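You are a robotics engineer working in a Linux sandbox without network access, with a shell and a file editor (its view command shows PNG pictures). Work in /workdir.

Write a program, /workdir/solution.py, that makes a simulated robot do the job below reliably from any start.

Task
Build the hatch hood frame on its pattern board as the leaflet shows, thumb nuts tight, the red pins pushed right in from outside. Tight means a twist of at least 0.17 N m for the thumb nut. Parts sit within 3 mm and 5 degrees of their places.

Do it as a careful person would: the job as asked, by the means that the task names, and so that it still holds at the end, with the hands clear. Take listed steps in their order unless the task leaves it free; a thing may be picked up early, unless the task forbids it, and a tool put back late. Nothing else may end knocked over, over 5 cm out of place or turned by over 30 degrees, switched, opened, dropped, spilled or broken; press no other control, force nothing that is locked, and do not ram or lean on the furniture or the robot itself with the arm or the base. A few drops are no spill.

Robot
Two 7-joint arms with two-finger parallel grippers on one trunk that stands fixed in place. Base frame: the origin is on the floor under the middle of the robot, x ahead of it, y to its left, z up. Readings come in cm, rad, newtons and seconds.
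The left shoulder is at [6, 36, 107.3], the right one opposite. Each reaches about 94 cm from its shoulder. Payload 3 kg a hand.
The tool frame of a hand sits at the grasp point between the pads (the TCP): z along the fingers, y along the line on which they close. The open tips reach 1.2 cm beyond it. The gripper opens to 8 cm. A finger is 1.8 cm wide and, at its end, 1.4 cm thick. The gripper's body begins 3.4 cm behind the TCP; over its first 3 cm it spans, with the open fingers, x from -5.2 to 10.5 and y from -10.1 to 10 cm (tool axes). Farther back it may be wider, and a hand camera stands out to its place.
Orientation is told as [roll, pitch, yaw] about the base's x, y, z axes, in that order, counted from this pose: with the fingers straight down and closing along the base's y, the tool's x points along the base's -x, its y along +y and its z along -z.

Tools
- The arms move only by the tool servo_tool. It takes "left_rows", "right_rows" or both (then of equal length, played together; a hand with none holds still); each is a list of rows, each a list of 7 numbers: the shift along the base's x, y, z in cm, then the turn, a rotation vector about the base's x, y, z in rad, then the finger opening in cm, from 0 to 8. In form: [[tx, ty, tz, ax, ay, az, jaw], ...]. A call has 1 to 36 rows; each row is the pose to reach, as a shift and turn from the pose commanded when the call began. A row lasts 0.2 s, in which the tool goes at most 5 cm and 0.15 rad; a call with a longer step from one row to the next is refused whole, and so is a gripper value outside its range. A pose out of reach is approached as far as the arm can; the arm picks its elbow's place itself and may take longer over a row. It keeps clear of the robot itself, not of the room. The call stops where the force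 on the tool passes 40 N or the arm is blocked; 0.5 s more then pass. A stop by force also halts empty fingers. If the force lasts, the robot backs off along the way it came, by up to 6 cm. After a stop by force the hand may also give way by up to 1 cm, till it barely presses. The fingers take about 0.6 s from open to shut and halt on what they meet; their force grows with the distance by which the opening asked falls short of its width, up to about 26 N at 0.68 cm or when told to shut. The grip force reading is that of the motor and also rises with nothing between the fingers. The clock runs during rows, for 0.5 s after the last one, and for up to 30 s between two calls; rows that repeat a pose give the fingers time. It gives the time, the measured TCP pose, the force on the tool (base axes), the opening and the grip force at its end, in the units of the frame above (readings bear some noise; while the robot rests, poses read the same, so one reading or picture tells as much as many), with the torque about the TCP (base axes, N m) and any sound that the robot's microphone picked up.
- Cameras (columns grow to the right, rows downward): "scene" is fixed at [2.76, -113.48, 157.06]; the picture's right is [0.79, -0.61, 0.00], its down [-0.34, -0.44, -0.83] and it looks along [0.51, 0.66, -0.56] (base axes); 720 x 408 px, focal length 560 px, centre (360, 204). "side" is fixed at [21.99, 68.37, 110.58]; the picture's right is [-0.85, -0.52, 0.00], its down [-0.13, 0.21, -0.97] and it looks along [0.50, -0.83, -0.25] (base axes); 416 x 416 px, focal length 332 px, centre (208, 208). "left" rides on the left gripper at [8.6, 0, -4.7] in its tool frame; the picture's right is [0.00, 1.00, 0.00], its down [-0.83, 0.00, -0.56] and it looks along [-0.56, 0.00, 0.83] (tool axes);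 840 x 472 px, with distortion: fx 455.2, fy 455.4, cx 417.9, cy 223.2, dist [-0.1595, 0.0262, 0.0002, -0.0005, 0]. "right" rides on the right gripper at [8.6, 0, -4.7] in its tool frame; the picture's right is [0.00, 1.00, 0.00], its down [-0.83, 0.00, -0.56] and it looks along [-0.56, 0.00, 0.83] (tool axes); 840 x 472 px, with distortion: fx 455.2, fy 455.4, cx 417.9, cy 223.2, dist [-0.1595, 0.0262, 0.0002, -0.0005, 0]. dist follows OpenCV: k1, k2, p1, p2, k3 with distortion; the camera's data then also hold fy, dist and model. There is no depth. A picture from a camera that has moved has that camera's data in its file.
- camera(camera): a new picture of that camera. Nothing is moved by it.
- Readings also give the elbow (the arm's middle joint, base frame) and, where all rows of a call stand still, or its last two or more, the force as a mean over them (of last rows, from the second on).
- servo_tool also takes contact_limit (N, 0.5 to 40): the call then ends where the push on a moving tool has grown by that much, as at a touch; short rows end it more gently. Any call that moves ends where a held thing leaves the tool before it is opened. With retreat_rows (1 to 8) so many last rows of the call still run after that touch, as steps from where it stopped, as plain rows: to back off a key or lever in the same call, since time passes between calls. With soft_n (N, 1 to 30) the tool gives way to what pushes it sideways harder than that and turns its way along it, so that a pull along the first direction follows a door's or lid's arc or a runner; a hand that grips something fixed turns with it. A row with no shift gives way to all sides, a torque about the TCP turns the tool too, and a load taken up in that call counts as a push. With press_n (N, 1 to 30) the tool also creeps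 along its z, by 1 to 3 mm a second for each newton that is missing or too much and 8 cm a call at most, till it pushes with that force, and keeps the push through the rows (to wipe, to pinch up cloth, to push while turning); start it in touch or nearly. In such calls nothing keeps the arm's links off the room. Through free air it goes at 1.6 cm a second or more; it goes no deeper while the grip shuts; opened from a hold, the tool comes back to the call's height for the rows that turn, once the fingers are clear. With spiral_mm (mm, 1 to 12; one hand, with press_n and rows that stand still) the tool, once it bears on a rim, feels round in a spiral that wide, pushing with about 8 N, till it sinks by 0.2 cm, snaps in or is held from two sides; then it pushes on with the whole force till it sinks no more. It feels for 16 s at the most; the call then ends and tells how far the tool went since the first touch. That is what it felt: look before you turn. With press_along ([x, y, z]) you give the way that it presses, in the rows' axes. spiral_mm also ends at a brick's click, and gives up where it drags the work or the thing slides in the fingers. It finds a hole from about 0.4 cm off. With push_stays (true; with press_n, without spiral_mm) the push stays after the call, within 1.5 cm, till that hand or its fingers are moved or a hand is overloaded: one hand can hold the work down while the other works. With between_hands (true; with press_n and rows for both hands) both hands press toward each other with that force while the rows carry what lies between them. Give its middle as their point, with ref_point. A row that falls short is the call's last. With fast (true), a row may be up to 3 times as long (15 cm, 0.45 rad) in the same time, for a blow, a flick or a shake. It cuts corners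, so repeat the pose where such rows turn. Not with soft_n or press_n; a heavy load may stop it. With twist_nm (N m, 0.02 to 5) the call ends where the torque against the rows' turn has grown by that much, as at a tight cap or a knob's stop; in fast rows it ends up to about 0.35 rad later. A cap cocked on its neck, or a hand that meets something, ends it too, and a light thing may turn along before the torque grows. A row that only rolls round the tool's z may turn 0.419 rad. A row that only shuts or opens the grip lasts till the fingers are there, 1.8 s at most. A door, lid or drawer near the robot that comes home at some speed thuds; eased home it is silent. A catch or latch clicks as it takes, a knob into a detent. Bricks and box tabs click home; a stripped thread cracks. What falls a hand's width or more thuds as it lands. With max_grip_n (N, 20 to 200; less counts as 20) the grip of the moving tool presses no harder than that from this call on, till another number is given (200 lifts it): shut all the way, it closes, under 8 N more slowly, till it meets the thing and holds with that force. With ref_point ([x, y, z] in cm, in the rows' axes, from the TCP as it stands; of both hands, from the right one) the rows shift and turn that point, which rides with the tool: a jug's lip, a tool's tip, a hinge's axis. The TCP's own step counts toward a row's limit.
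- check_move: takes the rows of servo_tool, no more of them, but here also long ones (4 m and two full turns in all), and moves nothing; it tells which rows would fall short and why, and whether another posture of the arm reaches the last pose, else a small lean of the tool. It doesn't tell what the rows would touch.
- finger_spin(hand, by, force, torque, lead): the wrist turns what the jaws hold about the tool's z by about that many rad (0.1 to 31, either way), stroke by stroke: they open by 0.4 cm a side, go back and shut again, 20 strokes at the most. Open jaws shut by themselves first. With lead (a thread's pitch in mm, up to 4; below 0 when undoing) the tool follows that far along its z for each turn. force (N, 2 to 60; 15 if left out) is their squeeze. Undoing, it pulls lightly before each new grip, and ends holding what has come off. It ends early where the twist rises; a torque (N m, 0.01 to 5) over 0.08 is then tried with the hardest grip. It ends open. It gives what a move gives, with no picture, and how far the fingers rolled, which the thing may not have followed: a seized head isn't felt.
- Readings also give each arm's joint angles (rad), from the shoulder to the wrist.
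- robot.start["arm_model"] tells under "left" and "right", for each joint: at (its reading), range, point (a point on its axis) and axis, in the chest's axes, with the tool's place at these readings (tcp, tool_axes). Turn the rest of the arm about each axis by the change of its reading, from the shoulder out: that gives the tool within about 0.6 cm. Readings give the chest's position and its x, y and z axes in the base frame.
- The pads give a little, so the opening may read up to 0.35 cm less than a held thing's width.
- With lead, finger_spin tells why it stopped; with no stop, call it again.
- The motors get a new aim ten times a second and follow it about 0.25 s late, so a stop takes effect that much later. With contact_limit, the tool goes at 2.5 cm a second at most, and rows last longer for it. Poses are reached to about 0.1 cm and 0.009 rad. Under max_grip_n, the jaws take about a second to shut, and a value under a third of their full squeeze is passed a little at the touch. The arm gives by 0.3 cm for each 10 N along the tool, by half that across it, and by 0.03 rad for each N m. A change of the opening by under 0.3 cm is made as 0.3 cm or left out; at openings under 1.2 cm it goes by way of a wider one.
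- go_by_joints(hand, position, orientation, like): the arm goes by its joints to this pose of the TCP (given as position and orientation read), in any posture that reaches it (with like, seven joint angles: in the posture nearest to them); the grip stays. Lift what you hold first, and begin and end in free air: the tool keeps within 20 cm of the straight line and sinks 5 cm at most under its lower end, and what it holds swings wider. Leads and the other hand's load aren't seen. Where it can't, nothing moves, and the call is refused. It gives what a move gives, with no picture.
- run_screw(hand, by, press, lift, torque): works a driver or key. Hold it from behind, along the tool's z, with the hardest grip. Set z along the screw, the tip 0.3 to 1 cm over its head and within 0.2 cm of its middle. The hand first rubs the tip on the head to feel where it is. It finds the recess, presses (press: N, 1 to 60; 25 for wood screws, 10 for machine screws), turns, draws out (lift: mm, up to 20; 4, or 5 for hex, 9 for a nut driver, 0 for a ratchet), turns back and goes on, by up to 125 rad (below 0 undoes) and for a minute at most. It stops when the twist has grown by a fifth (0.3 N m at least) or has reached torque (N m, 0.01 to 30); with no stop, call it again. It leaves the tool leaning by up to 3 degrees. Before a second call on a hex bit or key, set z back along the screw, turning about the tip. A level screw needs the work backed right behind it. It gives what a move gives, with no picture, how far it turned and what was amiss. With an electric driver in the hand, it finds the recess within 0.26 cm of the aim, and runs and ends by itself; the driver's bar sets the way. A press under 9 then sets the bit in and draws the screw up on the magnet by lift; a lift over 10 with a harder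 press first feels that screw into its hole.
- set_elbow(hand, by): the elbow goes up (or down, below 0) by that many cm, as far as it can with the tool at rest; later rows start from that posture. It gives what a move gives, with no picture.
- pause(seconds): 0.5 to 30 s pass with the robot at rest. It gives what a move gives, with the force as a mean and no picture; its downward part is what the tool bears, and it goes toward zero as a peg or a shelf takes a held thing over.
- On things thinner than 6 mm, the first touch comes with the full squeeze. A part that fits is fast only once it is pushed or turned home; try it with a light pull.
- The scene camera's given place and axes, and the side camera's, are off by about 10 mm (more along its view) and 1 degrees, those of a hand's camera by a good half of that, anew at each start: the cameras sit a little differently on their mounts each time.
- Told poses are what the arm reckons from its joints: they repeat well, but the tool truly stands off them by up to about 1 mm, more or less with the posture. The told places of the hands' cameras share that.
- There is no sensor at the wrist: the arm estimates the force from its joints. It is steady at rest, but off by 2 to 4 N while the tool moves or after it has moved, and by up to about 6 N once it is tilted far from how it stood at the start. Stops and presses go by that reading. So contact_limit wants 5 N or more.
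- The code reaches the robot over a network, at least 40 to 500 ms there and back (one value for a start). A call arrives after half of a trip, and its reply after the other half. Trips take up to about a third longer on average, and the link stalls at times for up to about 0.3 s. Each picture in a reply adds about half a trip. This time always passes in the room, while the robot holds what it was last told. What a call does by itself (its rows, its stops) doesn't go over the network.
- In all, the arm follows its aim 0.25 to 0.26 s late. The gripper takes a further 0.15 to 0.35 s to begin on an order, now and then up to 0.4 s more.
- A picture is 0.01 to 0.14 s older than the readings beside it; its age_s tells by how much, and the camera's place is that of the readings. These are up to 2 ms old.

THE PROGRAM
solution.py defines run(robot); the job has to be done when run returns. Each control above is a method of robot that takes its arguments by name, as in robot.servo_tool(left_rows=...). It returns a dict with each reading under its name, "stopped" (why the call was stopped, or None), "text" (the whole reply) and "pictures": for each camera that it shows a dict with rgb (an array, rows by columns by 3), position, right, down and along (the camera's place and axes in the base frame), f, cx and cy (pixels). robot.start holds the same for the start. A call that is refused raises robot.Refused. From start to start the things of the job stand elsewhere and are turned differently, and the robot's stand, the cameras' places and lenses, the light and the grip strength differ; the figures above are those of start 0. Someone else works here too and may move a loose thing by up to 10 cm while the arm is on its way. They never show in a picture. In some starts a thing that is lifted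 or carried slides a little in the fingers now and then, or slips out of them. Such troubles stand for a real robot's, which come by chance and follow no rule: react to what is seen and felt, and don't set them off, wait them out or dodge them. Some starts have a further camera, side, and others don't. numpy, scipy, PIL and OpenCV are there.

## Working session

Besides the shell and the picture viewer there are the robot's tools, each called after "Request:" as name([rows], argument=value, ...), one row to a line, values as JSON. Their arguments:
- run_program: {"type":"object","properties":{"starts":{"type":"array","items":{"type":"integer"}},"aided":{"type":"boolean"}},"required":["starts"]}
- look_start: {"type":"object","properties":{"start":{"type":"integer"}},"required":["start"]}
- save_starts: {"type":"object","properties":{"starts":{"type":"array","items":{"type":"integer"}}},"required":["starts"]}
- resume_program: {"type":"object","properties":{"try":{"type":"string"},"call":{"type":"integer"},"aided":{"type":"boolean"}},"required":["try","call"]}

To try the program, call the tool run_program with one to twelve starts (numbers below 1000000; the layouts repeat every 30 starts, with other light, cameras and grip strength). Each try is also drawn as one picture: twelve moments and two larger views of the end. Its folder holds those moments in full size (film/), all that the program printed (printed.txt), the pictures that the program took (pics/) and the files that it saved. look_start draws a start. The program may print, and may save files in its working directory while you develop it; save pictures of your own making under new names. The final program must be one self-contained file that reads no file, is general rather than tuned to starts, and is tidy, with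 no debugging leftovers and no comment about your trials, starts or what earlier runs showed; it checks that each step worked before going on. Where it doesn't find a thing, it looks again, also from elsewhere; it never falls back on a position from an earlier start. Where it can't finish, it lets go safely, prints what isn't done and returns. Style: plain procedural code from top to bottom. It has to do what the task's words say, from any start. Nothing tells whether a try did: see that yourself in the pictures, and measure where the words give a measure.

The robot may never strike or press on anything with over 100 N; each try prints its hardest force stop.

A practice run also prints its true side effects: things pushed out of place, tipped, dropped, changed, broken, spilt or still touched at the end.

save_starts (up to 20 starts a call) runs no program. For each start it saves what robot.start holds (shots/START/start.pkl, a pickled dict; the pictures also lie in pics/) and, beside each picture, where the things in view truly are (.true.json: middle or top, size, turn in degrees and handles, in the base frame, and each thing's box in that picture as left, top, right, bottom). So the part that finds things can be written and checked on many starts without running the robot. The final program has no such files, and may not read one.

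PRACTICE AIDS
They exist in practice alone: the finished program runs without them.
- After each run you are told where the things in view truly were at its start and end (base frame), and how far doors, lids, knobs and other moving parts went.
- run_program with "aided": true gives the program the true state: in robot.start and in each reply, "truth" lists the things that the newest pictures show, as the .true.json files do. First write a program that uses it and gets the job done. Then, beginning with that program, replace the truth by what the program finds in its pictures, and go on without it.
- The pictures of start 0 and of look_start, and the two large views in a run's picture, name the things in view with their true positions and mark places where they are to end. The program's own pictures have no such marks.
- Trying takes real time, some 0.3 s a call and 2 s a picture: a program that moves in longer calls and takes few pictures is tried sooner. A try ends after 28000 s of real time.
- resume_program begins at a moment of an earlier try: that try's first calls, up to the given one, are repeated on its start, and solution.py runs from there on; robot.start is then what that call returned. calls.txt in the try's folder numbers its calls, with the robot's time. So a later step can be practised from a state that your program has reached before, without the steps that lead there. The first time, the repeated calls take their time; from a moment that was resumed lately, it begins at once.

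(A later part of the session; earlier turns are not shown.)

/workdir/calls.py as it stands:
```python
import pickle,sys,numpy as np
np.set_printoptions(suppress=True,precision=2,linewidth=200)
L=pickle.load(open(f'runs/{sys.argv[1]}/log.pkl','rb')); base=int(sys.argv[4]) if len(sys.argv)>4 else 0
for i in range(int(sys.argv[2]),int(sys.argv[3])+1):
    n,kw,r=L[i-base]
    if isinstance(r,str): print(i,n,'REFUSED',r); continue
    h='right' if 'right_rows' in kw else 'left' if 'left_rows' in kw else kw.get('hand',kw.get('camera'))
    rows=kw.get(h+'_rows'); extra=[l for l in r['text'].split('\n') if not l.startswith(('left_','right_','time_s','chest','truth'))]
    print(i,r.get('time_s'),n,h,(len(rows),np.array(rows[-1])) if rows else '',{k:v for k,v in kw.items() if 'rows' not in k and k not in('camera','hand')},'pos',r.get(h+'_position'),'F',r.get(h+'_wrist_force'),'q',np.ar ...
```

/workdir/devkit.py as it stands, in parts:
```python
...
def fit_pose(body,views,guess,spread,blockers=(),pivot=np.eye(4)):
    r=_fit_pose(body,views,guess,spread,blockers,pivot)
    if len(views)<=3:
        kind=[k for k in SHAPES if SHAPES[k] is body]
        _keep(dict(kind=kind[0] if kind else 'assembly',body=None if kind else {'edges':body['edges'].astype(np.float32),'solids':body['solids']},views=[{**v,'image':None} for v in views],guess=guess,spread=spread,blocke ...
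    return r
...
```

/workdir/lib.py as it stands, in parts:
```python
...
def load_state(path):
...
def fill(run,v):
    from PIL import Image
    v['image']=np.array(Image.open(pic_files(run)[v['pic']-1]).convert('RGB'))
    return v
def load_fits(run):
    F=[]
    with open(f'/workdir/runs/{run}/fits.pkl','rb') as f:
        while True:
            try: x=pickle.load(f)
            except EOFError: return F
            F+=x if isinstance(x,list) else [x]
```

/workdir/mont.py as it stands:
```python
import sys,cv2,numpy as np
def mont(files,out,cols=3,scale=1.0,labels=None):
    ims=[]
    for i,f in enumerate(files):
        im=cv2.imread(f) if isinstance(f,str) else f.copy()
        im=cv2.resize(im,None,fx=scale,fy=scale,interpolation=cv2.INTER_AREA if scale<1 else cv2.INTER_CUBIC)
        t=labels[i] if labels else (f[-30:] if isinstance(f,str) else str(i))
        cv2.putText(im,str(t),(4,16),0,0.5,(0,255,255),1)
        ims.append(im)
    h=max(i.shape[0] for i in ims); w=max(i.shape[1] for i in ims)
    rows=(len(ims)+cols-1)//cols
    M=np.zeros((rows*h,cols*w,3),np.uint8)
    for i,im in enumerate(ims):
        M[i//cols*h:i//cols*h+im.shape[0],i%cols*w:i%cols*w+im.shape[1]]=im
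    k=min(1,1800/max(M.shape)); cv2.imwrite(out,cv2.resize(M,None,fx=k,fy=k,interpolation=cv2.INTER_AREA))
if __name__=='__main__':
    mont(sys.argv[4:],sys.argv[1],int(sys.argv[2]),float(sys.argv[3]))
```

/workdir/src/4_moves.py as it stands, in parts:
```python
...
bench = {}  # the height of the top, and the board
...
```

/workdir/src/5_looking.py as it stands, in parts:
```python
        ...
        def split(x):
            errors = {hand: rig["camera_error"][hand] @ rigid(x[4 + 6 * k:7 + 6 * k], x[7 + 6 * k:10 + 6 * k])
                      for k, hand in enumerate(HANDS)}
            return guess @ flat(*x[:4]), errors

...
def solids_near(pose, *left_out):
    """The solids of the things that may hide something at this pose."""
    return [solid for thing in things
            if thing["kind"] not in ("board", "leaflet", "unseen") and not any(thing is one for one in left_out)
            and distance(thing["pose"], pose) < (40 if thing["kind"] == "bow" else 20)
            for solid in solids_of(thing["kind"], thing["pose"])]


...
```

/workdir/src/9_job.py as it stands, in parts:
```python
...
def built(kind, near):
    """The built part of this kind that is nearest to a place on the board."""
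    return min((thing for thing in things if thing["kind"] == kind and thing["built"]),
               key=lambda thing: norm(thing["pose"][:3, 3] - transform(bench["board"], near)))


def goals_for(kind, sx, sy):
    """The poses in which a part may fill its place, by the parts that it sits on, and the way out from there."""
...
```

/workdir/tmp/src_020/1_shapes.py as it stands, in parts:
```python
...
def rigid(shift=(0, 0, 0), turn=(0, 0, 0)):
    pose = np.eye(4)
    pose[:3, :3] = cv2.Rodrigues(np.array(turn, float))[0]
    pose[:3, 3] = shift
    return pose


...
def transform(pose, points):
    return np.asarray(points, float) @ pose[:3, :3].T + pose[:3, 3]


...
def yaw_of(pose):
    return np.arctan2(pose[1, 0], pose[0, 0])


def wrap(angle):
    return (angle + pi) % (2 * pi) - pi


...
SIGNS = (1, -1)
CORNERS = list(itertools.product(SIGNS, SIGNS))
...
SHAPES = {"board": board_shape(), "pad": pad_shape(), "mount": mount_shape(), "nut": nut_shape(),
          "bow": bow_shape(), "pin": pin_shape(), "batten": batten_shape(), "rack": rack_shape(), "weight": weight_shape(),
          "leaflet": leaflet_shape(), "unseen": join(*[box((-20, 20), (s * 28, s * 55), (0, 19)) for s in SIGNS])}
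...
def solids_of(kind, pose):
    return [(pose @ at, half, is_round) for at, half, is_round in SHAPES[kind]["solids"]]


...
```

```bash
cd /workdir && grep -vE "cand|anchor" runs/021_start20/notes.txt | cut -c1-210 | head -120
```

```text
 759   1766 p2 =====plan bow -1 0 left watched [ 0.     0.    15.     3.142  0.     1.571] from [73.956 24.771 74.703  0.     0.     1.57 ] to [ 64.874 -11.151  76.803   0.      0.      0.005] False
 761   1772 p3 measure bow 0.587 168 [ 0.104  0.054 -0.027  0.     0.     0.002] near 0.59 far 0.59 colour 1.00
 763   1775 p3 feel False 0.027 [-1.5 -0.4  1.1]
 764   1777 p3 shut 2.16 35.9 [-1.2  0.3  2.2]
 772   1798 p5 measure bow 0.585 1098 [ 0.001 -0.45  -0.207  0.008  0.006  0.008] near 0.59 far 0.58 colour 1.00
 772   1798 p5 align [-0.003  0.45  -1.293] [-0.008 -0.006 -0.008]
 774   1800 p6 measure bow 0.576 601 [ 0.073 -0.025  0.032  0.002 -0.004 -0.008] near 0.58 far 0.59 colour 1.00
 774   1800 p6 align [-0.073  0.024 -0.032] [-0.002  0.004  0.008]
 776   1801 p7 measure bow 0.576 602 [-0.051 -0.013  0.045  0.     0.002  0.002] near 0.58 far 0.59 colour 1.00
 776   1801 p7 align [ 0.051  0.013 -0.045] [-0.    -0.002 -0.002]
 778   1803 p8 measure bow 0.593 606 [-0.016 -0.055 -0.059 -0.002  0.001  0.002] near 0.59 far 0.59 colour 1.00
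 778   1803 p8 align [0.016 0.055 0.059] [ 0.002 -0.001 -0.002]
 780   1805 p9 measure bow 0.586 600 [ 0.104  0.066  0.088  0.003 -0.005  0.002] near 0.59 far 0.59 colour 1.00
 780   1805 p9 align [-0.104 -0.066 -0.088] [-0.003  0.005 -0.002]
 782   1806 p10 measure bow 0.598 604 [-0.04  -0.077 -0.04  -0.003  0.001 -0.005] near 0.60 far 0.60 colour 1.00
 782   1806 p10 align [0.039 0.077 0.04 ] [ 0.003 -0.001  0.005]
 784   1808 p11 measure bow 0.577 602 [-0.008 -0.086  0.01  -0.004  0.     0.004] near 0.58 far 0.58 colour 1.00
 785   1808 p11 !! servo_tool stopped in row 5 (left hand): the force on the tool changed by as much as was asked; the commanded pose now li []
 785   1810 p11 feel True 2.929 [-0.9 -1.3 -2.5]
 786   1810 p11 !! servo_tool stopped in row 3 (left hand): the force on the tool changed by as much as was asked; the commanded pose now li []
 786   1811 p11 feel True 2.919 [-1.8 -1.9 -1.8]
 787   1819 p11 rubbed [ 64.73 -10.57  94.69] [-0.6  0.2  3.9] [-0.16 -0.15  0.06]
 788   1819 p11 !! servo_tool stopped in row 3 (left hand): the force on the tool changed by as much as was asked; the commanded pose now li []
 788   1820 p11 feel True 2.889 [ 0.2 -1.8  0. ]
 789   1828 p11 rubbed [ 64.74 -10.57  94.67] [-1.1  0.1  3.3] [-0.07 -0.15 -0.05]
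 790   1828 p11 !! servo_tool stopped in row 3 (left hand): the force on the tool changed by as much as was asked; the commanded pose now li []
 790   1830 p11 feel True 2.879 [ 0.4 -1.7 -1.4]
 790   1830 p11 pushed 2.729
 790   1830 p11 not seated 2.729 [ 0.007  0.086 -3.31 ] [ 0.004 -0.    -0.004]
 796   1844 p13 measure bow 0.579 1106 [-0.437  0.163 -0.051  0.01   0.028 -0.002] near 0.58 far 0.58 colour 1.00
 796   1844 p13 align [ 0.446 -0.073  0.042] [-0.005 -0.029 -0.001]
 798   1845 p14 measure bow 0.578 554 [-0.029 -0.112  0.009 -0.005  0.003  0.002] near 0.58 far 0.57 colour 1.00
 798   1845 p14 align [ 0.028  0.112 -0.009] [ 0.005 -0.003 -0.002]
 800   1847 p15 measure bow 0.562 550 [ 0.12   0.093  0.035  0.004 -0.005  0.002] near 0.56 far 0.57 colour 1.00
 800   1847 p15 align [-0.119 -0.093 -0.035] [-0.004  0.005 -0.002]
 802   1849 p16 measure bow 0.558 552 [-0.076 -0.007 -0.06  -0.002  0.002 -0.008] near 0.56 far 0.56 colour 1.00
 802   1849 p16 align [0.076 0.007 0.06 ] [ 0.002 -0.002  0.008]
 804   1850 p17 measure bow 0.557 551 [-0.029  0.075  0.008  0.003  0.002  0.   ] near 0.56 far 0.56 colour 1.00
 804   1850 p17 align [ 0.03  -0.075 -0.008] [-0.003 -0.002 -0.   ]
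 805   1850 p17 !! servo_tool stopped in row 5 (left hand): the force on the tool changed by as much as was asked; the commanded pose now li []
 805   1852 p17 feel True 2.646 [-0.3 -2.8 -3.4]
 806   1852 p17 !! servo_tool stopped in row 3 (left hand): the force on the tool changed by as much as was asked; the commanded pose now li []
 806   1854 p17 feel True 2.626 [-1.5 -4.1 -2.6]
 807   1862 p17 rubbed [ 64.73 -10.83  94.39] [-2.  -5.6  1.1] [-0.21 -0.07  0.1 ]
 808   1862 p17 !! servo_tool stopped in row 4 (left hand): the force on the tool changed by as much as was asked; the commanded pose now li []
 808   1863 p17 feel True 2.436 [-0.6 -2.6 -2.3]
 809   1871 p17 rubbed [ 64.64 -11.11  94.12] [-1.  -5.1 -0.5] [ 0.05 -0.09  0.11]
 810   1871 p17 !! servo_tool stopped in row 4 (left hand): the force on the tool changed by as much as was asked; the commanded pose now li []
 810   1872 p17 feel True 2.286 [-0.7 -3.9 -2.7]
 810   1872 p17 pushed 2.136
 810   1872 p17 not seated 2.136 [ 0.03  -0.075 -3.308] [-0.003 -0.002 -0.   ]
 816   1886 p19 measure bow 0.58 1095 [-0.122  0.031 -0.019  0.029  0.005  0.006] near 0.58 far 0.58 colour 1.00
 816   1886 p19 align [ 0.152 -0.105  0.01 ] [-0.032 -0.008 -0.006]
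 818   1888 p20 measure bow 0.561 550 [ 0.016  0.076  0.018  0.004 -0.     0.004] near 0.56 far 0.57 colour 1.00
 818   1888 p20 align [-0.015 -0.076 -0.018] [-0.004  0.    -0.004]
 820   1890 p21 measure bow 0.567 558 [ 0.019 -0.107 -0.051 -0.007  0.002 -0.004] near 0.57 far 0.56 colour 1.00
 820   1890 p21 align [-0.02   0.107  0.051] [ 0.007 -0.002  0.004]
 822   1891 p22 measure bow 0.567 555 [-0.027  0.031  0.    -0.     0.    -0.004] near 0.57 far 0.57 colour 1.00
 822   1891 p22 align [ 0.027 -0.031 -0.   ] [ 0.    -0.     0.004]
 824   1893 p23 measure bow 0.558 553 [0.002 0.056 0.014 0.001 0.001 0.005] near 0.56 far 0.56 colour 1.00
 824   1893 p23 align [-0.002 -0.056 -0.014] [-0.001 -0.001 -0.005]
 826   1895 p24 measure bow 0.573 553 [-0.016 -0.033  0.025  0.     0.    -0.004] near 0.57 far 0.57 colour 1.00
 826   1895 p24 align [ 0.016  0.033 -0.025] [-0.    -0.     0.004]
 827   1895 p24 !! servo_tool stopped in row 5 (left hand): the force on the tool changed by as much as was asked; the commanded pose now li []
 827   1897 p24 feel True 2.658 [-0.9 -1.9 -1.4]
 828   1897 p24 !! servo_tool stopped in row 3 (left hand): the force on the tool changed by as much as was asked; the commanded pose now li []
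 828   1898 p24 feel True 2.598 [-1.7 -2.3 -2.1]
 829   1906 p24 rubbed [ 64.64 -10.83  94.33] [-0.4 -7.1  3.2] [ 0.22 -0.08 -0.03]
 830   1906 p24 !! servo_tool stopped in row 3 (left hand): the force on the tool changed by as much as was asked; the commanded pose now li []
 830   1907 p24 feel True 2.478 [ 0.1 -3.1  0.6]
 831   1915 p24 rubbed [ 64.61 -10.92  94.24] [ 0.3 -7.3  3.8] [ 0.2  -0.08  0.07]
 832   1915 p24 !! servo_tool stopped in row 4 (left hand): the force on the tool changed by as much as was asked; the commanded pose now li []
 832   1916 p24 feel True 2.348 [-0.4 -1.9 -0.8]
 832   1916 p24 pushed 2.198
 832   1916 p24 not seated 2.198 [ 0.016  0.033 -3.325] [-0.    -0.     0.004]
 839   1932 p26 measure bow 0.59 1083 [-0.199  0.091  0.112  0.031  0.011 -0.002] near 0.59 far 0.59 colour 1.00
 839   1932 p26 align [ 0.214 -0.058 -0.137] [-0.031 -0.011  0.007]
 841   1933 p27 measure bow 0.563 550 [-0.019 -0.026 -0.042 -0.003  0.     0.001] near 0.56 far 0.57 colour 1.00
 841   1933 p27 align [0.019 0.026 0.042] [ 0.003 -0.    -0.001]
 842   1933 p27 !! servo_tool stopped in row 5 (left hand): the force on the tool changed by as much as was asked; the commanded pose now li []
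 842   1935 p27 feel True 2.774 [-2.3 -1.5 -1.3]
 843   1935 p27 !! servo_tool stopped in row 4 (left hand): the force on the tool changed by as much as was asked; the commanded pose now li []
 843   1937 p27 feel True 2.764 [-0.5 -3.1 -1.6]
 844   1945 p27 rubbed [ 64.67 -10.76  94.36] [-0.3 -5.2  1.7] [ 0.04 -0.08  0.  ]
 845   1945 p27 !! servo_tool stopped in row 4 (left hand): the force on the tool changed by as much as was asked; the commanded pose now li []
 845   1946 p27 feel True 2.634 [-0.7 -3.4  0.3]
 846   1954 p27 rubbed [ 64.64 -10.8   94.31] [ 0.5 -5.7  3.6] [ 0.05 -0.02 -0.04]
 847   1954 p27 !! servo_tool stopped in row 3 (left hand): the force on the tool changed by as much as was asked; the commanded pose now li []
 847   1955 p27 feel True 2.524 [ 0.  -1.6 -1.8]
 847   1955 p27 pushed 2.374
 847   1955 p27 not seated 2.374 [ 0.019  0.026 -3.258] [ 0.003 -0.    -0.001]
 853   1969 p29 measure bow 0.584 1093 [-0.162  0.097  0.01   0.027  0.009 -0.003] near 0.58 far 0.58 colour 1.00
 853   1969 p29 TROUBLE the bow did not go in
 853   1969 p29 truth [86.8, -11.0, 85.7]/-90.0 [64.7, -11.1, 88.9]/-90.0
 853   1969 p29 STATE t1969
 856   1980 p29 !! servo_tool stopped in row 3 (left hand): the force on the tool changed by as much as was asked; the commanded pose now li []
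 856   1982 p29 feel True 2.718 [-1.5 -0.3 -1.7]
 857   1982 p29 !! servo_tool stopped in row 2 (left hand): the force on the tool changed by as much as was asked; the commanded pose now li []
 857   1983 p29 feel True 2.718 [-0.8 -0.5 -1.3]
 860   1988 p29 TROUBLE the left hand was stopped on its way
 860   1988 p29 truth [86.8, -11.0, 85.7]/-90.0 [72.7, 23.8, 85.4]/0.0
 860   1988 p29 STATE t1988
 861   1989 p29 TROUBLE the left hand was stopped on its way
 861   1989 p29 truth [86.8, -11.0, 85.7]/-90.0 [72.7, 23.8, 85.4]/0.0
 861   1989 p29 STATE t1989
 862   1991 p29 TROUBLE the left hand was stopped on its way
 862   1991 p29 truth [86.8, -11.0, 85.7]/-90.0 [72.7, 23.8, 85.4]/0.0
 862   1991 p29 STATE t1990
 862   1991 p29 CRASH Traceback (most recent call last):
  File "solution.py", line 2090, in run
    try: dev_run(rec)
         ~~~~~~~^^^^^
  File "solution.py", line 2098, in dev_run
    build(*STEPS[k]); save_state('s%d'%(k+1))
    ~~~~~^^^^^^^^^^^
  File "solution.py", line 1994, in build
    raise Trouble(f"no way was found to fit a {kind}")
<run_path>.Trouble: no way was found to fit a bow

 862   1991 p29 STATE crash
```

View /workdir/runs/021_start20/film.png

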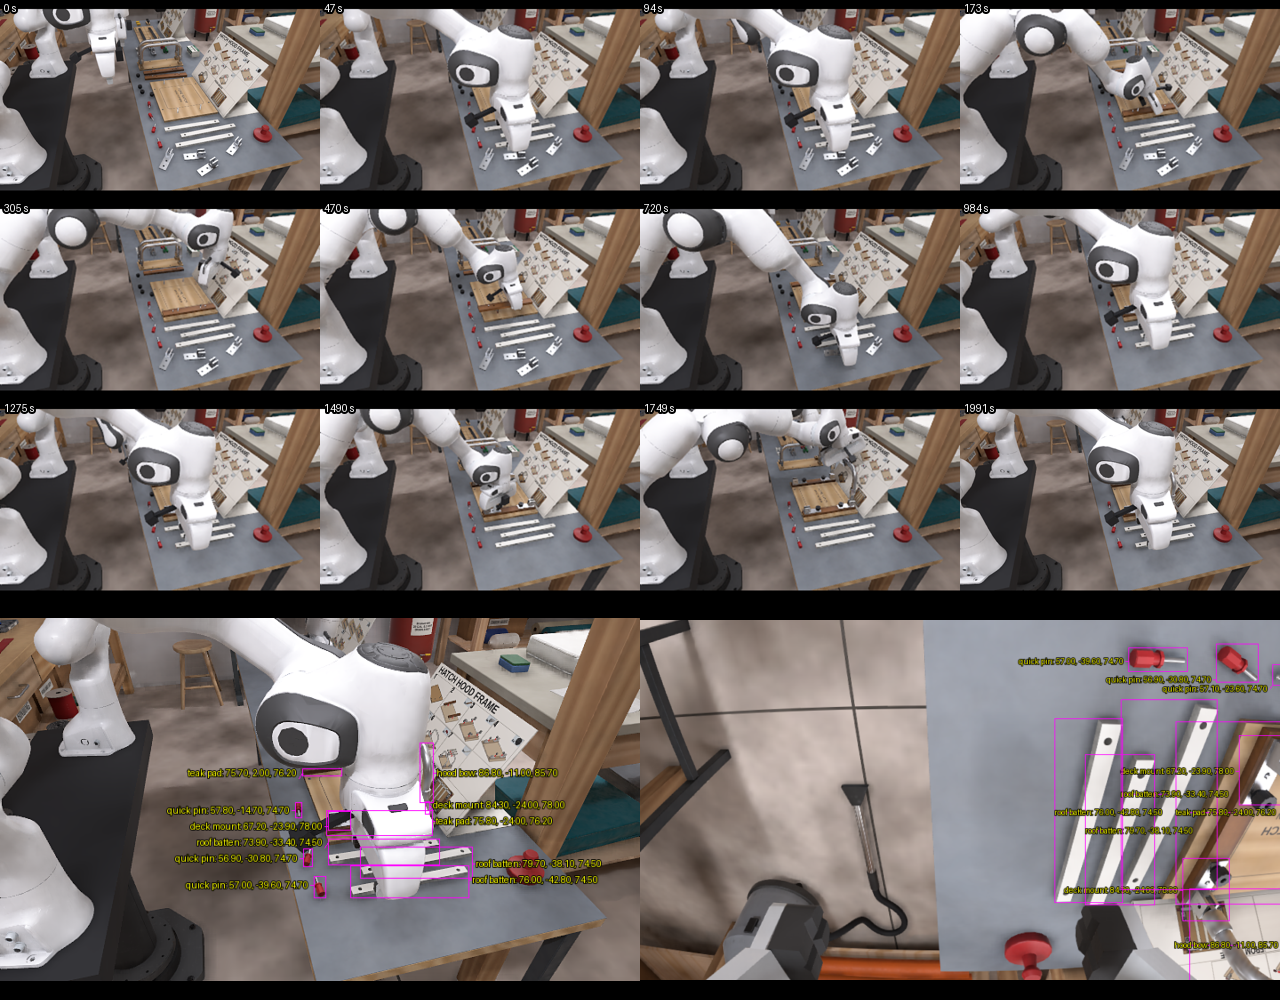

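```bash
cd /workdir && export OMP_NUM_THREADS=1 OPENBLAS_NUM_THREADS=1; python calls.py 021_start20 853 862 757 | cut -c1-520; cat t26.py show.py
```

```text
853 None camera right  {} pos None F None q [] 
854 1974.7 servo_tool right (22, array([-12.67, -27.53,   4.37,  -0.49,   0.33,  -1.92,   8.  ])) {} pos [60.11, -57.55, 98.89] F [-0.2, 0.4, 0.3] q [-0.12  0.2  -0.27  2.05  0.07  0.91 -0.43] right joints allow a turn about the tool's z of: [2.967, -3.316]
855 1980.0 servo_tool left (22, array([ 7.44, 34.61, -2.1 , -0.01, -0.03,  1.57,  0.  ])) {} pos [72.1, 23.8, 93.03] F [-1.1, 0.5, -2.3] q [ 0.38  0.49 -0.2   1.79  0.01  0.78  0.19] left joints allow a turn about the tool's z of: [4.363, -2.443]
856 1981.7 servo_tool left (6, array([ 0. ,  0. , -4.1, -0. , -0. , -0. ,  0. ])) {'contact_limit': 8} pos [72.17, 23.78, 91.65] F [-1.5, -0.3, -1.7] q [ 0.38  0.52 -0.2   1.79  0.01  0.76  0.19] left joints allow a turn about the tool's z of: [4.363, -2.443] stopped in row 3 (left hand): the force on the tool changed by as much as was asked; the commanded pose now lies on the row's line, as far along as the tool got
857 1982.9 servo_tool left (4, array([ 0.  ,  0.  , -2.72, -0.  , -0.  , -0.  ,  0.  ])) {'contact_limit': 8} pos [72.17, 23.79, 91.65] F [-0.8, -0.5, -1.3] q [ 0.38  0.52 -0.2   1.79  0.01  0.76  0.19] left joints allow a turn about the tool's z of: [4.363, -2.443] stopped in row 2 (left hand): the force on the tool changed by as much as was asked; the commanded pose now lies on the row's line, as far along as the tool got
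858 1984.6 servo_tool left (3, array([0.  , 0.  , 0.  , 0.  , 0.  , 0.  , 3.38])) {} pos [72.18, 23.79, 91.64] F [-0.3, -0.8, 1.4] q [ 0.38  0.52 -0.2   1.79  0.01  0.76  0.19] left joints allow a turn about the tool's z of: [4.363, -2.443]
859 1986.2 servo_tool left (5, array([-0.43, -0.28,  4.47, -0.  , -0.  ,  0.  ,  3.38])) {} pos [71.66, 23.52, 96.11] F [-1.2, 0.2, -0.9] q [ 0.39  0.44 -0.2   1.79 -0.01  0.84  0.2 ] left joints allow a turn about the tool's z of: [4.363, -2.443]
860 1988.1 servo_tool left (4, array([-1.3 ,  0.32,  0.2 , -0.06,  0.35,  0.  ,  3.38])) {} pos [70.33, 23.8, 96.26] F [0.2, -0.2, -0.6] q [ 0.3   0.58 -0.15  1.48  0.11  1.33  0.11] left joints allow a turn about the tool's z of: [4.014, -2.094]
861 1989.4 servo_tool left (1, array([0.  , 0.  , 0.  , 0.  , 0.  , 0.  , 3.38])) {} pos [70.35, 23.85, 96.28] F [-0.4, -0.8, -0.5] q [ 0.3   0.58 -0.15  1.48  0.11  1.33  0.11] left joints allow a turn about the tool's z of: [4.014, -2.094]
862 1990.6 servo_tool left (1, array([0.  , 0.  , 0.  , 0.  , 0.  , 0.  , 3.38])) {} pos [70.35, 23.85, 96.28] F [-0.5, -0.8, -0.5] q [ 0.3   0.58 -0.15  1.48  0.11  1.33  0.11] left joints allow a turn about the tool's z of: [4.014, -2.094]
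from lib import *
import sys
run=sys.argv[1]; F=load_fits(run); ims=[]
for f in F:
    if f['kind']==sys.argv[2] and f['call'] in map(int,sys.argv[3:]):
        last=f
        v=fill(run,dict(f['views'][0])); im=overlay(v,SHAPES[f['kind']],f['result'][0],int(__import__('os').environ.get('ZOOM',4)),40,f['blockers']); 
        cv2.putText(im,'%d q%.2f'%(f['call'],f['result'][1]),(5,40),0,0.6,(0,255,255),1); ims.append(im); print(f['call'],p6(f['result'][0]),f['result'][1:])
mont(ims,'tmp/m.png',4)
# show.py run pic... : pictures with all fits made on them
from lib import *
import sys
run=sys.argv[1]; F=load_fits(run); ims=[]; pics=list(map(int,sys.argv[2:])); z=1.0 if len(pics)>2 else 1.6
for p in pics:
    im=cv2.resize(cv2.imread(pic_files(run)[p-1]),None,fx=z,fy=z,interpolation=cv2.INTER_CUBIC)
    for f in F:
        for v in f['views']:
            if v['pic']==p:
                body=f['body'] or SHAPES[f['kind']]
                overlay(fill(run,v),body,f['result'][0],z,blockers=f['blockers'],crop=False,col=(255,255,0) if f['body'] else (0,255,0),im=im)
    ims.append(im)
mont(ims,'/workdir/tmp/m.png',1 if len(pics)<3 else 2,1.0,pics)
```

```bash
cd /workdir && export OMP_NUM_THREADS=1 OPENBLAS_NUM_THREADS=1; cat > t37.py <<'E'
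from lib import *
import sys
run='021_start20'; F=load_fits(run); load_state('020_start20/s11'); B=inv(bench['board'])
ms=[built('mount',(-5.8,s*13,0)) for s in SIGNS]
print([transform(B@m['pose'],(5.2,0,0)) for m in ms],[yaw_of(B@m['pose']) for m in ms])
seen=set()
for f in F:
    if f['kind']=='bow' and len(f['views'])==2 and f['call'] not in seen:
        seen.add(f['call']); V=[fill(run,dict(v)) for v in f['views']]; o=''
        for m in ms:
            p,q,n=fit_pose(SHAPES['mount'],V,m['pose'],[.1,.1,0,0,0,.03],solids_near(m['pose'],m)+solids_of('bow',f['result'][0]),rigid((5.2,0,0)))
            o+=' | %s yaw %.3f q %.2f n %d'%(transform(B@p,(5.2,0,0))[:2],wrap(yaw_of(B@p)-pi),q,n)
        print(f['call'],[v['pic'] for v in V],o,'bow feet',transform(B@f['result'][0],[(0,13,0),(0,-13,0)])[:,:2].ravel())
E
python t37.py; python show.py 021_start20 4 5
```

```text
[array([-11.032,  12.975,   1.2  ]), array([-10.954, -12.921,   1.2  ])] [np.float64(3.1413409019047913), np.float64(3.1374012280016434)]
772 [4, 5]  | [-11.061  12.938] yaw -0.006 q 0.58 n 604 | [-11.026 -12.93 ] yaw -0.004 q 0.62 n 644 bow feet [-11.138  12.576 -10.844 -13.422]
796 [12, 13]  | [-11.067  12.941] yaw -0.009 q 0.58 n 608 | [-11.048 -12.933] yaw -0.005 q 0.59 n 599 bow feet [-11.492  13.101 -11.385 -12.899]
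816 [18, 19]  | [-11.066  12.944] yaw -0.012 q 0.59 n 611 | [-11.046 -12.931] yaw -0.004 q 0.60 n 600 bow feet [-11.259  13.125 -11.03  -12.86 ]
839 [25, 26]  | [-11.075  12.946] yaw -0.009 q 0.57 n 607 | [-11.059 -12.936] yaw -0.004 q 0.59 n 597 bow feet [-11.157  13.079 -11.258 -12.908]
853 [28, 29]  | [-11.074  12.939] yaw -0.011 q 0.57 n 611 | [-11.02  -12.925] yaw -0.006 q 0.60 n 594 bow feet [-11.176  13.094 -11.171 -12.898]
```

View /workdir/tmp/m.png

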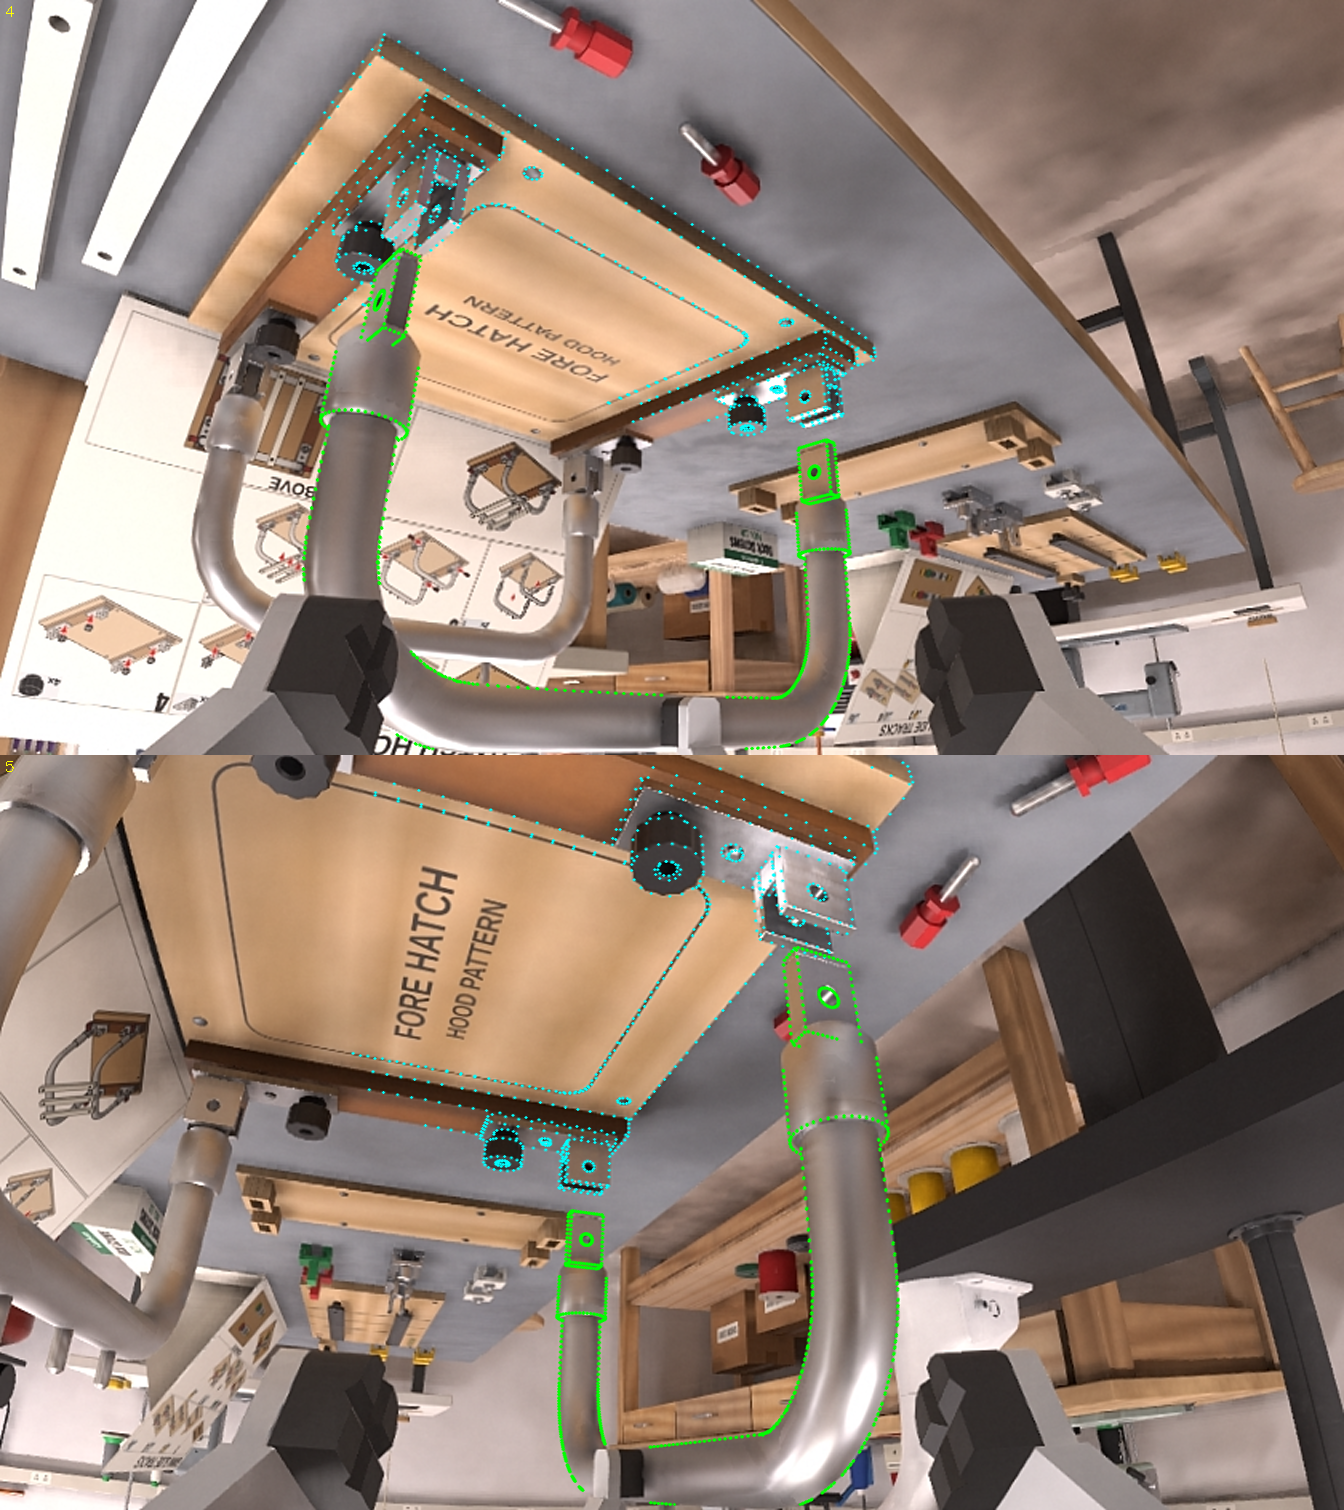

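```bash
cd /workdir && export OMP_NUM_THREADS=1 OPENBLAS_NUM_THREADS=1; cat > t38.py <<'E'
from lib import *
import sys,os
for run in sys.argv[1:]:
  if not os.path.exists(f'runs/{run}/s11.pkl'): continue
  F=load_fits(run); load_state(run+'/s11'); B=inv(bench['board']); seen=set()
  for f in F:
    if f['kind']=='bow' and len(f['views'])==2 and f['call'] not in seen and f['result'][0][2,3]>78.5:
        sx=np.sign(transform(B,f['result'][0][:3,3])[0]); ms=[built('mount',(sx*5.8,s*13,0)) for s in SIGNS]
        seen.add(f['call']); V=[fill(run,dict(v)) for v in f['views']]; o=''; ys=[]
        for m in ms:
            p,q,n=fit_pose(SHAPES['mount'],V,m['pose'],[.1,.1,0,0,0,.03],solids_near(m['pose'],m)+solids_of('bow',f['result'][0]),rigid((5.2,0,0)))
            o+=' | %s yaw %.3f (was %s) q %.2f'%(transform(B@p,(5.2,0,0))[:2],wrap(2*yaw_of(B@p))/2,transform(B@m['pose'],(5.2,0,0))[:2],q); ys.append(transform(B@p,(5.2,0,0))[1])
        print(run,f['call'],o,'gap %.2f'%(ys[0]-ys[1]-26))
E
python t38.py 020_start20 020_start17 020_start19 020_start21 020_start22 020_start24 020_start25 020_start26 016_start7 016_start12
```

```text
020_start20 714  | [-11.032  12.975] yaw -0.000 (was [-11.032  12.975]) q 0.00 | [-10.954 -12.921] yaw -0.004 (was [-10.954 -12.921]) q 0.00 gap -0.10
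020_start20 745  | [11.022 13.084] yaw -0.001 (was [11.036 13.109]) q 0.62 | [ 11.026 -12.922] yaw 0.003 (was [ 11.031 -12.98 ]) q 0.60 gap 0.01
020_start20 770  | [-11.077  12.923] yaw -0.006 (was [-11.032  12.975]) q 0.56 | [-11.046 -12.929] yaw -0.004 (was [-10.954 -12.921]) q 0.60 gap -0.15
020_start20 784  | [-11.064  12.943] yaw -0.009 (was [-11.032  12.975]) q 0.57 | [-11.044 -12.925] yaw -0.006 (was [-10.954 -12.921]) q 0.60 gap -0.13
020_start20 800  | [-11.068  12.949] yaw -0.011 (was [-11.032  12.975]) q 0.57 | [-11.034 -12.931] yaw -0.005 (was [-10.954 -12.921]) q 0.61 gap -0.12
020_start20 816  | [-11.063  12.947] yaw -0.011 (was [-11.032  12.975]) q 0.58 | [-11.049 -12.925] yaw -0.007 (was [-10.954 -12.921]) q 0.62 gap -0.13
020_start20 828  | [-11.064  12.962] yaw -0.012 (was [-11.032  12.975]) q 0.61 | [-11.033 -12.93 ] yaw -0.005 (was [-10.954 -12.921]) q 0.56 gap -0.11
020_start20 855  | [-11.069  12.95 ] yaw -0.008 (was [-11.032  12.975]) q 0.56 | [-11.044 -12.93 ] yaw -0.004 (was [-10.954 -12.921]) q 0.61 gap -0.12
020_start20 866  | [-11.066  12.954] yaw -0.011 (was [-11.032  12.975]) q 0.57 | [-11.032 -12.933] yaw -0.003 (was [-10.954 -12.921]) q 0.61 gap -0.11
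020_start20 880  | [-11.07   12.952] yaw -0.009 (was [-11.032  12.975]) q 0.56 | [-11.047 -12.932] yaw -0.003 (was [-10.954 -12.921]) q 0.60 gap -0.12
020_start20 894  | [-11.068  12.949] yaw -0.009 (was [-11.032  12.975]) q 0.57 | [-11.038 -12.932] yaw -0.004 (was [-10.954 -12.921]) q 0.59 gap -0.12
020_start20 914  | [-11.08   12.951] yaw -0.009 (was [-11.032  12.975]) q 0.55 | [-11.039 -12.936] yaw -0.005 (was [-10.954 -12.921]) q 0.58 gap -0.11
020_start20 942  | [-11.067  12.952] yaw -0.008 (was [-11.032  12.975]) q 0.56 | [-11.058 -12.932] yaw -0.003 (was [-10.954 -12.921]) q 0.62 gap -0.12
020_start20 957  | [-11.073  12.964] yaw -0.013 (was [-11.032  12.975]) q 0.56 | [-11.055 -12.936] yaw -0.004 (was [-10.954 -12.921]) q 0.60 gap -0.10
020_start20 975  | [-11.065  12.961] yaw -0.012 (was [-11.032  12.975]) q 0.62 | [-11.034 -12.936] yaw -0.004 (was [-10.954 -12.921]) q 0.55 gap -0.10
020_start20 998  | [-11.077  12.945] yaw -0.012 (was [-11.032  12.975]) q 0.52 | [-11.052 -12.939] yaw -0.003 (was [-10.954 -12.921]) q 0.61 gap -0.12
020_start20 1044  | [-11.081  12.954] yaw -0.009 (was [-11.032  12.975]) q 0.56 | [-11.048 -12.938] yaw -0.003 (was [-10.954 -12.921]) q 0.60 gap -0.11
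020_start20 1066  | [-11.078  12.948] yaw -0.011 (was [-11.032  12.975]) q 0.54 | [-11.055 -12.938] yaw -0.004 (was [-10.954 -12.921]) q 0.61 gap -0.11
020_start17 768  | [10.998 13.128] yaw -0.001 (was [11.015 13.136]) q 0.57 | [ 11.044 -12.953] yaw 0.001 (was [ 11.021 -13.032]) q 0.58 gap 0.08
020_start17 799  | [-11.07   13.064] yaw -0.010 (was [-11.076  13.079]) q 0.54 | [-11.043 -13.024] yaw 0.005 (was [-11.008 -13.02 ]) q 0.55 gap 0.09
020_start19 664  | [11.025 13.029] yaw 0.007 (was [11.026 13.061]) q 0.55 | [ 11.014 -12.983] yaw -0.008 (was [ 10.964 -13.043]) q 0.57 gap 0.01
020_start19 688  | [-10.979  12.985] yaw 0.004 (was [-10.999  12.993]) q 0.57 | [-11.057 -13.01 ] yaw 0.005 (was [-10.983 -13.   ]) q 0.58 gap -0.01
020_start21 631  | [11.007 13.093] yaw -0.001 (was [11.017 13.086]) q 0.58 | [ 11.034 -12.916] yaw 0.008 (was [ 10.992 -12.979]) q 0.56 gap 0.01
020_start21 658  | [-11.057  13.043] yaw -0.003 (was [-11.01   13.049]) q 0.49 | [-10.9   -12.999] yaw 0.004 (was [-10.884 -12.993]) q 0.53 gap 0.04
020_start22 622  | [11.028 12.958] yaw -0.002 (was [11.071 12.958]) q 0.54 | [ 11.043 -12.932] yaw 0.002 (was [ 11.013 -12.967]) q 0.54 gap -0.11
020_start22 652  | [-11.022  13.02 ] yaw -0.014 (was [-10.984  13.018]) q 0.55 | [-10.947 -12.936] yaw -0.001 (was [-10.934 -12.935]) q 0.56 gap -0.04
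020_start24 611  | [10.951 13.003] yaw 0.005 (was [11.009 13.027]) q 0.50 | [ 11.04  -12.963] yaw 0.006 (was [ 11.029 -13.028]) q 0.49 gap -0.03
020_start24 635  | [-11.054  13.035] yaw -0.013 (was [-11.01   13.041]) q 0.51 | [-10.986 -13.024] yaw 0.008 (was [-10.932 -13.016]) q 0.55 gap 0.06
020_start25 751  | [10.979 13.116] yaw 0.005 (was [10.995 13.113]) q 0.49 | [ 11.049 -12.914] yaw 0.015 (was [ 11.013 -12.973]) q 0.51 gap 0.03
020_start25 784  | [-11.053  12.964] yaw -0.003 (was [-11.002  12.99 ]) q 0.51 | [-11.01  -12.991] yaw 0.001 (was [-10.987 -12.986]) q 0.56 gap -0.05
020_start26 711  | [11.008 13.068] yaw 0.002 (was [11.033 13.069]) q 0.51 | [ 10.972 -13.034] yaw 0.008 (was [ 10.961 -13.07 ]) q 0.53 gap 0.10
020_start26 741  | [-11.002  13.072] yaw -0.001 (was [-10.93   13.095]) q 0.53 | [-11.063 -12.982] yaw -0.005 (was [-11.039 -12.967]) q 0.58 gap 0.05Traceback (most recent call last):
  File "/workdir/t38.py", line 11, in <module>
    p,q,n=fit_pose(SHAPES['mount'],V,m['pose'],[.1,.1,0,0,0,.03],solids_near(m['pose'],m)+solids_of('bow',f['result'][0]),rigid((5.2,0,0)))
          ~~~~~~~~^^^^^^^^^^^^^^^^^^^^^^^^^^^^^^^^^^^^^^^^^^^^^^^^^^^^^^^^^^^^^^^^^^^^^^^^^^^^^^^^^^^^^^^^^^^^^^^^^^^^^^^^^^^^^^^^^^^^^^^^^
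  File "/workdir/src/2_vision.py", line 191, in fit_pose
    values, quality, count = fit(body, views, lambda v: [pose_for(v)] * len(views), np.array(spread)[free], blockers)
                             ~~~^^^^^^^^^^^^^^^^^^^^^^^^^^^^^^^^^^^^^^^^^^^^^^^^^^^^^^^^^^^^^^^^^^^^^^^^^^^^^^^^^^^^^
  File "/workdir/src/2_vision.py", line 158, in fit
    points, tangents = visible_edges(view, body, view["eye"] @ poses[k], blockers)
                       ~~~~~~~~~~~~~^^^^^^^^^^^^^^^^^^^^^^^^^^^^^^^^^^^^^^^^^^^^^^
  File "/workdir/src/2_vision.py", line 90, in visible_edges
    keep = np.flatnonzero(in_picture(view, seen) & (heeded(view, project(view, seen)[None]) > 0.5) if len(seen) else [])
                                                    ~~~~~~^^^^^^^^^^^^^^^^^^^^^^^^^^^^^^^^^
  File "/workdir/src/2_vision.py", line 44, in heeded
    return 1.0 if view["open"] is None else sample(view["open"], pixels)
                  ~~~~^^^^^^^^
KeyError: 'open'
```

```bash
cd /workdir && cat > t39.py <<'E'
from lib import *
import sys,re,os
R=[]
for d in sorted(sum([glob.glob(f'runs/{r}*') for r in sys.argv[1:]],[])):
    if not os.path.exists(d+'/s6.pkl'): continue
    load_state(d[5:]+'/s6'); B=inv(bench['board']); cur=None
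    for l in open(d+'/notes.txt'):
        w=l.split()
        if len(w)<5: continue
        if w[3]=='=====plan': cur=(w[4],int(w[5]),int(w[6]),w[7],w[8])
        if cur and cur[0]=='mount':
            v=[np.array(x.split(),float) for x in re.findall(r'\[(.*?)\]',l)] if w[3] in('align','seated','built') else None
            if v: e=-(v[0][1]+cur[1]*5.2*v[1][2])
            if w[3]=='align': al=e
            if w[3]=='seated': se=e
            if w[3]=='built':
                g=transform(B@goals_for(*cur[:3])[0]['pose'],(5.2,0,0))[1]-13*cur[2]
                R.append((cur[1],cur[2],g,al,se,e,g+e,-v[1][2]))
R=np.array(R)
for c in CORNERS:
    r=R[(R[:,0]==c[0])&(R[:,1]==c[1])][:,2:]; print(c,len(r),'goal,align,seated,built,total,yaw mean',r.mean(0),'sd',r.std(0),'corr seated/built %.2f sd diff %.3f'%(np.corrcoef(r[:,2],r[:,3])[0,1],(r[:,2]-r[:,3]).std()))
E
python t39.py 020 016
```

```text
Traceback (most recent call last):
  File "/workdir/t39.py", line 18, in <module>
    R.append((cur[1],cur[2],g,al,se,e,g+e,-v[1][2]))
                                 ^^
NameError: name 'se' is not defined. Did you mean: 're'?
```

```bash
cd /workdir && grep -h -E " (seated|built) " runs/016_start10/notes.txt | head -5; python t39.py 020
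```

```text
 110    246 p47 built pad True [-0.022  0.04   0.098] [ 0.    -0.007 -0.001]
 141    310 p54 built pad True [-0.012 -0.045  0.101] [-0.002  0.002 -0.   ]
 177    389 p61 built mount True [-0.096 -0.048 -0.088] [-0.002 -0.009  0.004]
 215    461 p70 built mount True [ 0.028  0.022 -0.049] [-0.002  0.005  0.   ]
 233    493 p75 built mount True [ 0.007  0.036 -0.078] [-0.003 -0.004  0.007]
(1, 1) 9 goal,align,seated,built,total,yaw mean [0.016 0.001 0.005 0.06  0.076 0.006] sd [0.03  0.01  0.009 0.049 0.052 0.005] corr seated/built 0.06 sd diff 0.050
(1, -1) 9 goal,align,seated,built,total,yaw mean [-0.017 -0.011  0.006  0.001 -0.016 -0.003] sd [0.025 0.026 0.032 0.034 0.039 0.005] corr seated/built 0.89 sd diff 0.015
(-1, 1) 9 goal,align,seated,built,total,yaw mean [ 0.03  -0.005  0.009 -0.002  0.028  0.002] sd [0.023 0.016 0.03  0.032 0.038 0.004] corr seated/built 0.72 sd diff 0.023
(-1, -1) 9 goal,align,seated,built,total,yaw mean [-0.005  0.001  0.004  0.017  0.012  0.001] sd [0.024 0.038 0.039 0.04  0.041 0.004] corr seated/built 0.92 sd diff 0.016
```

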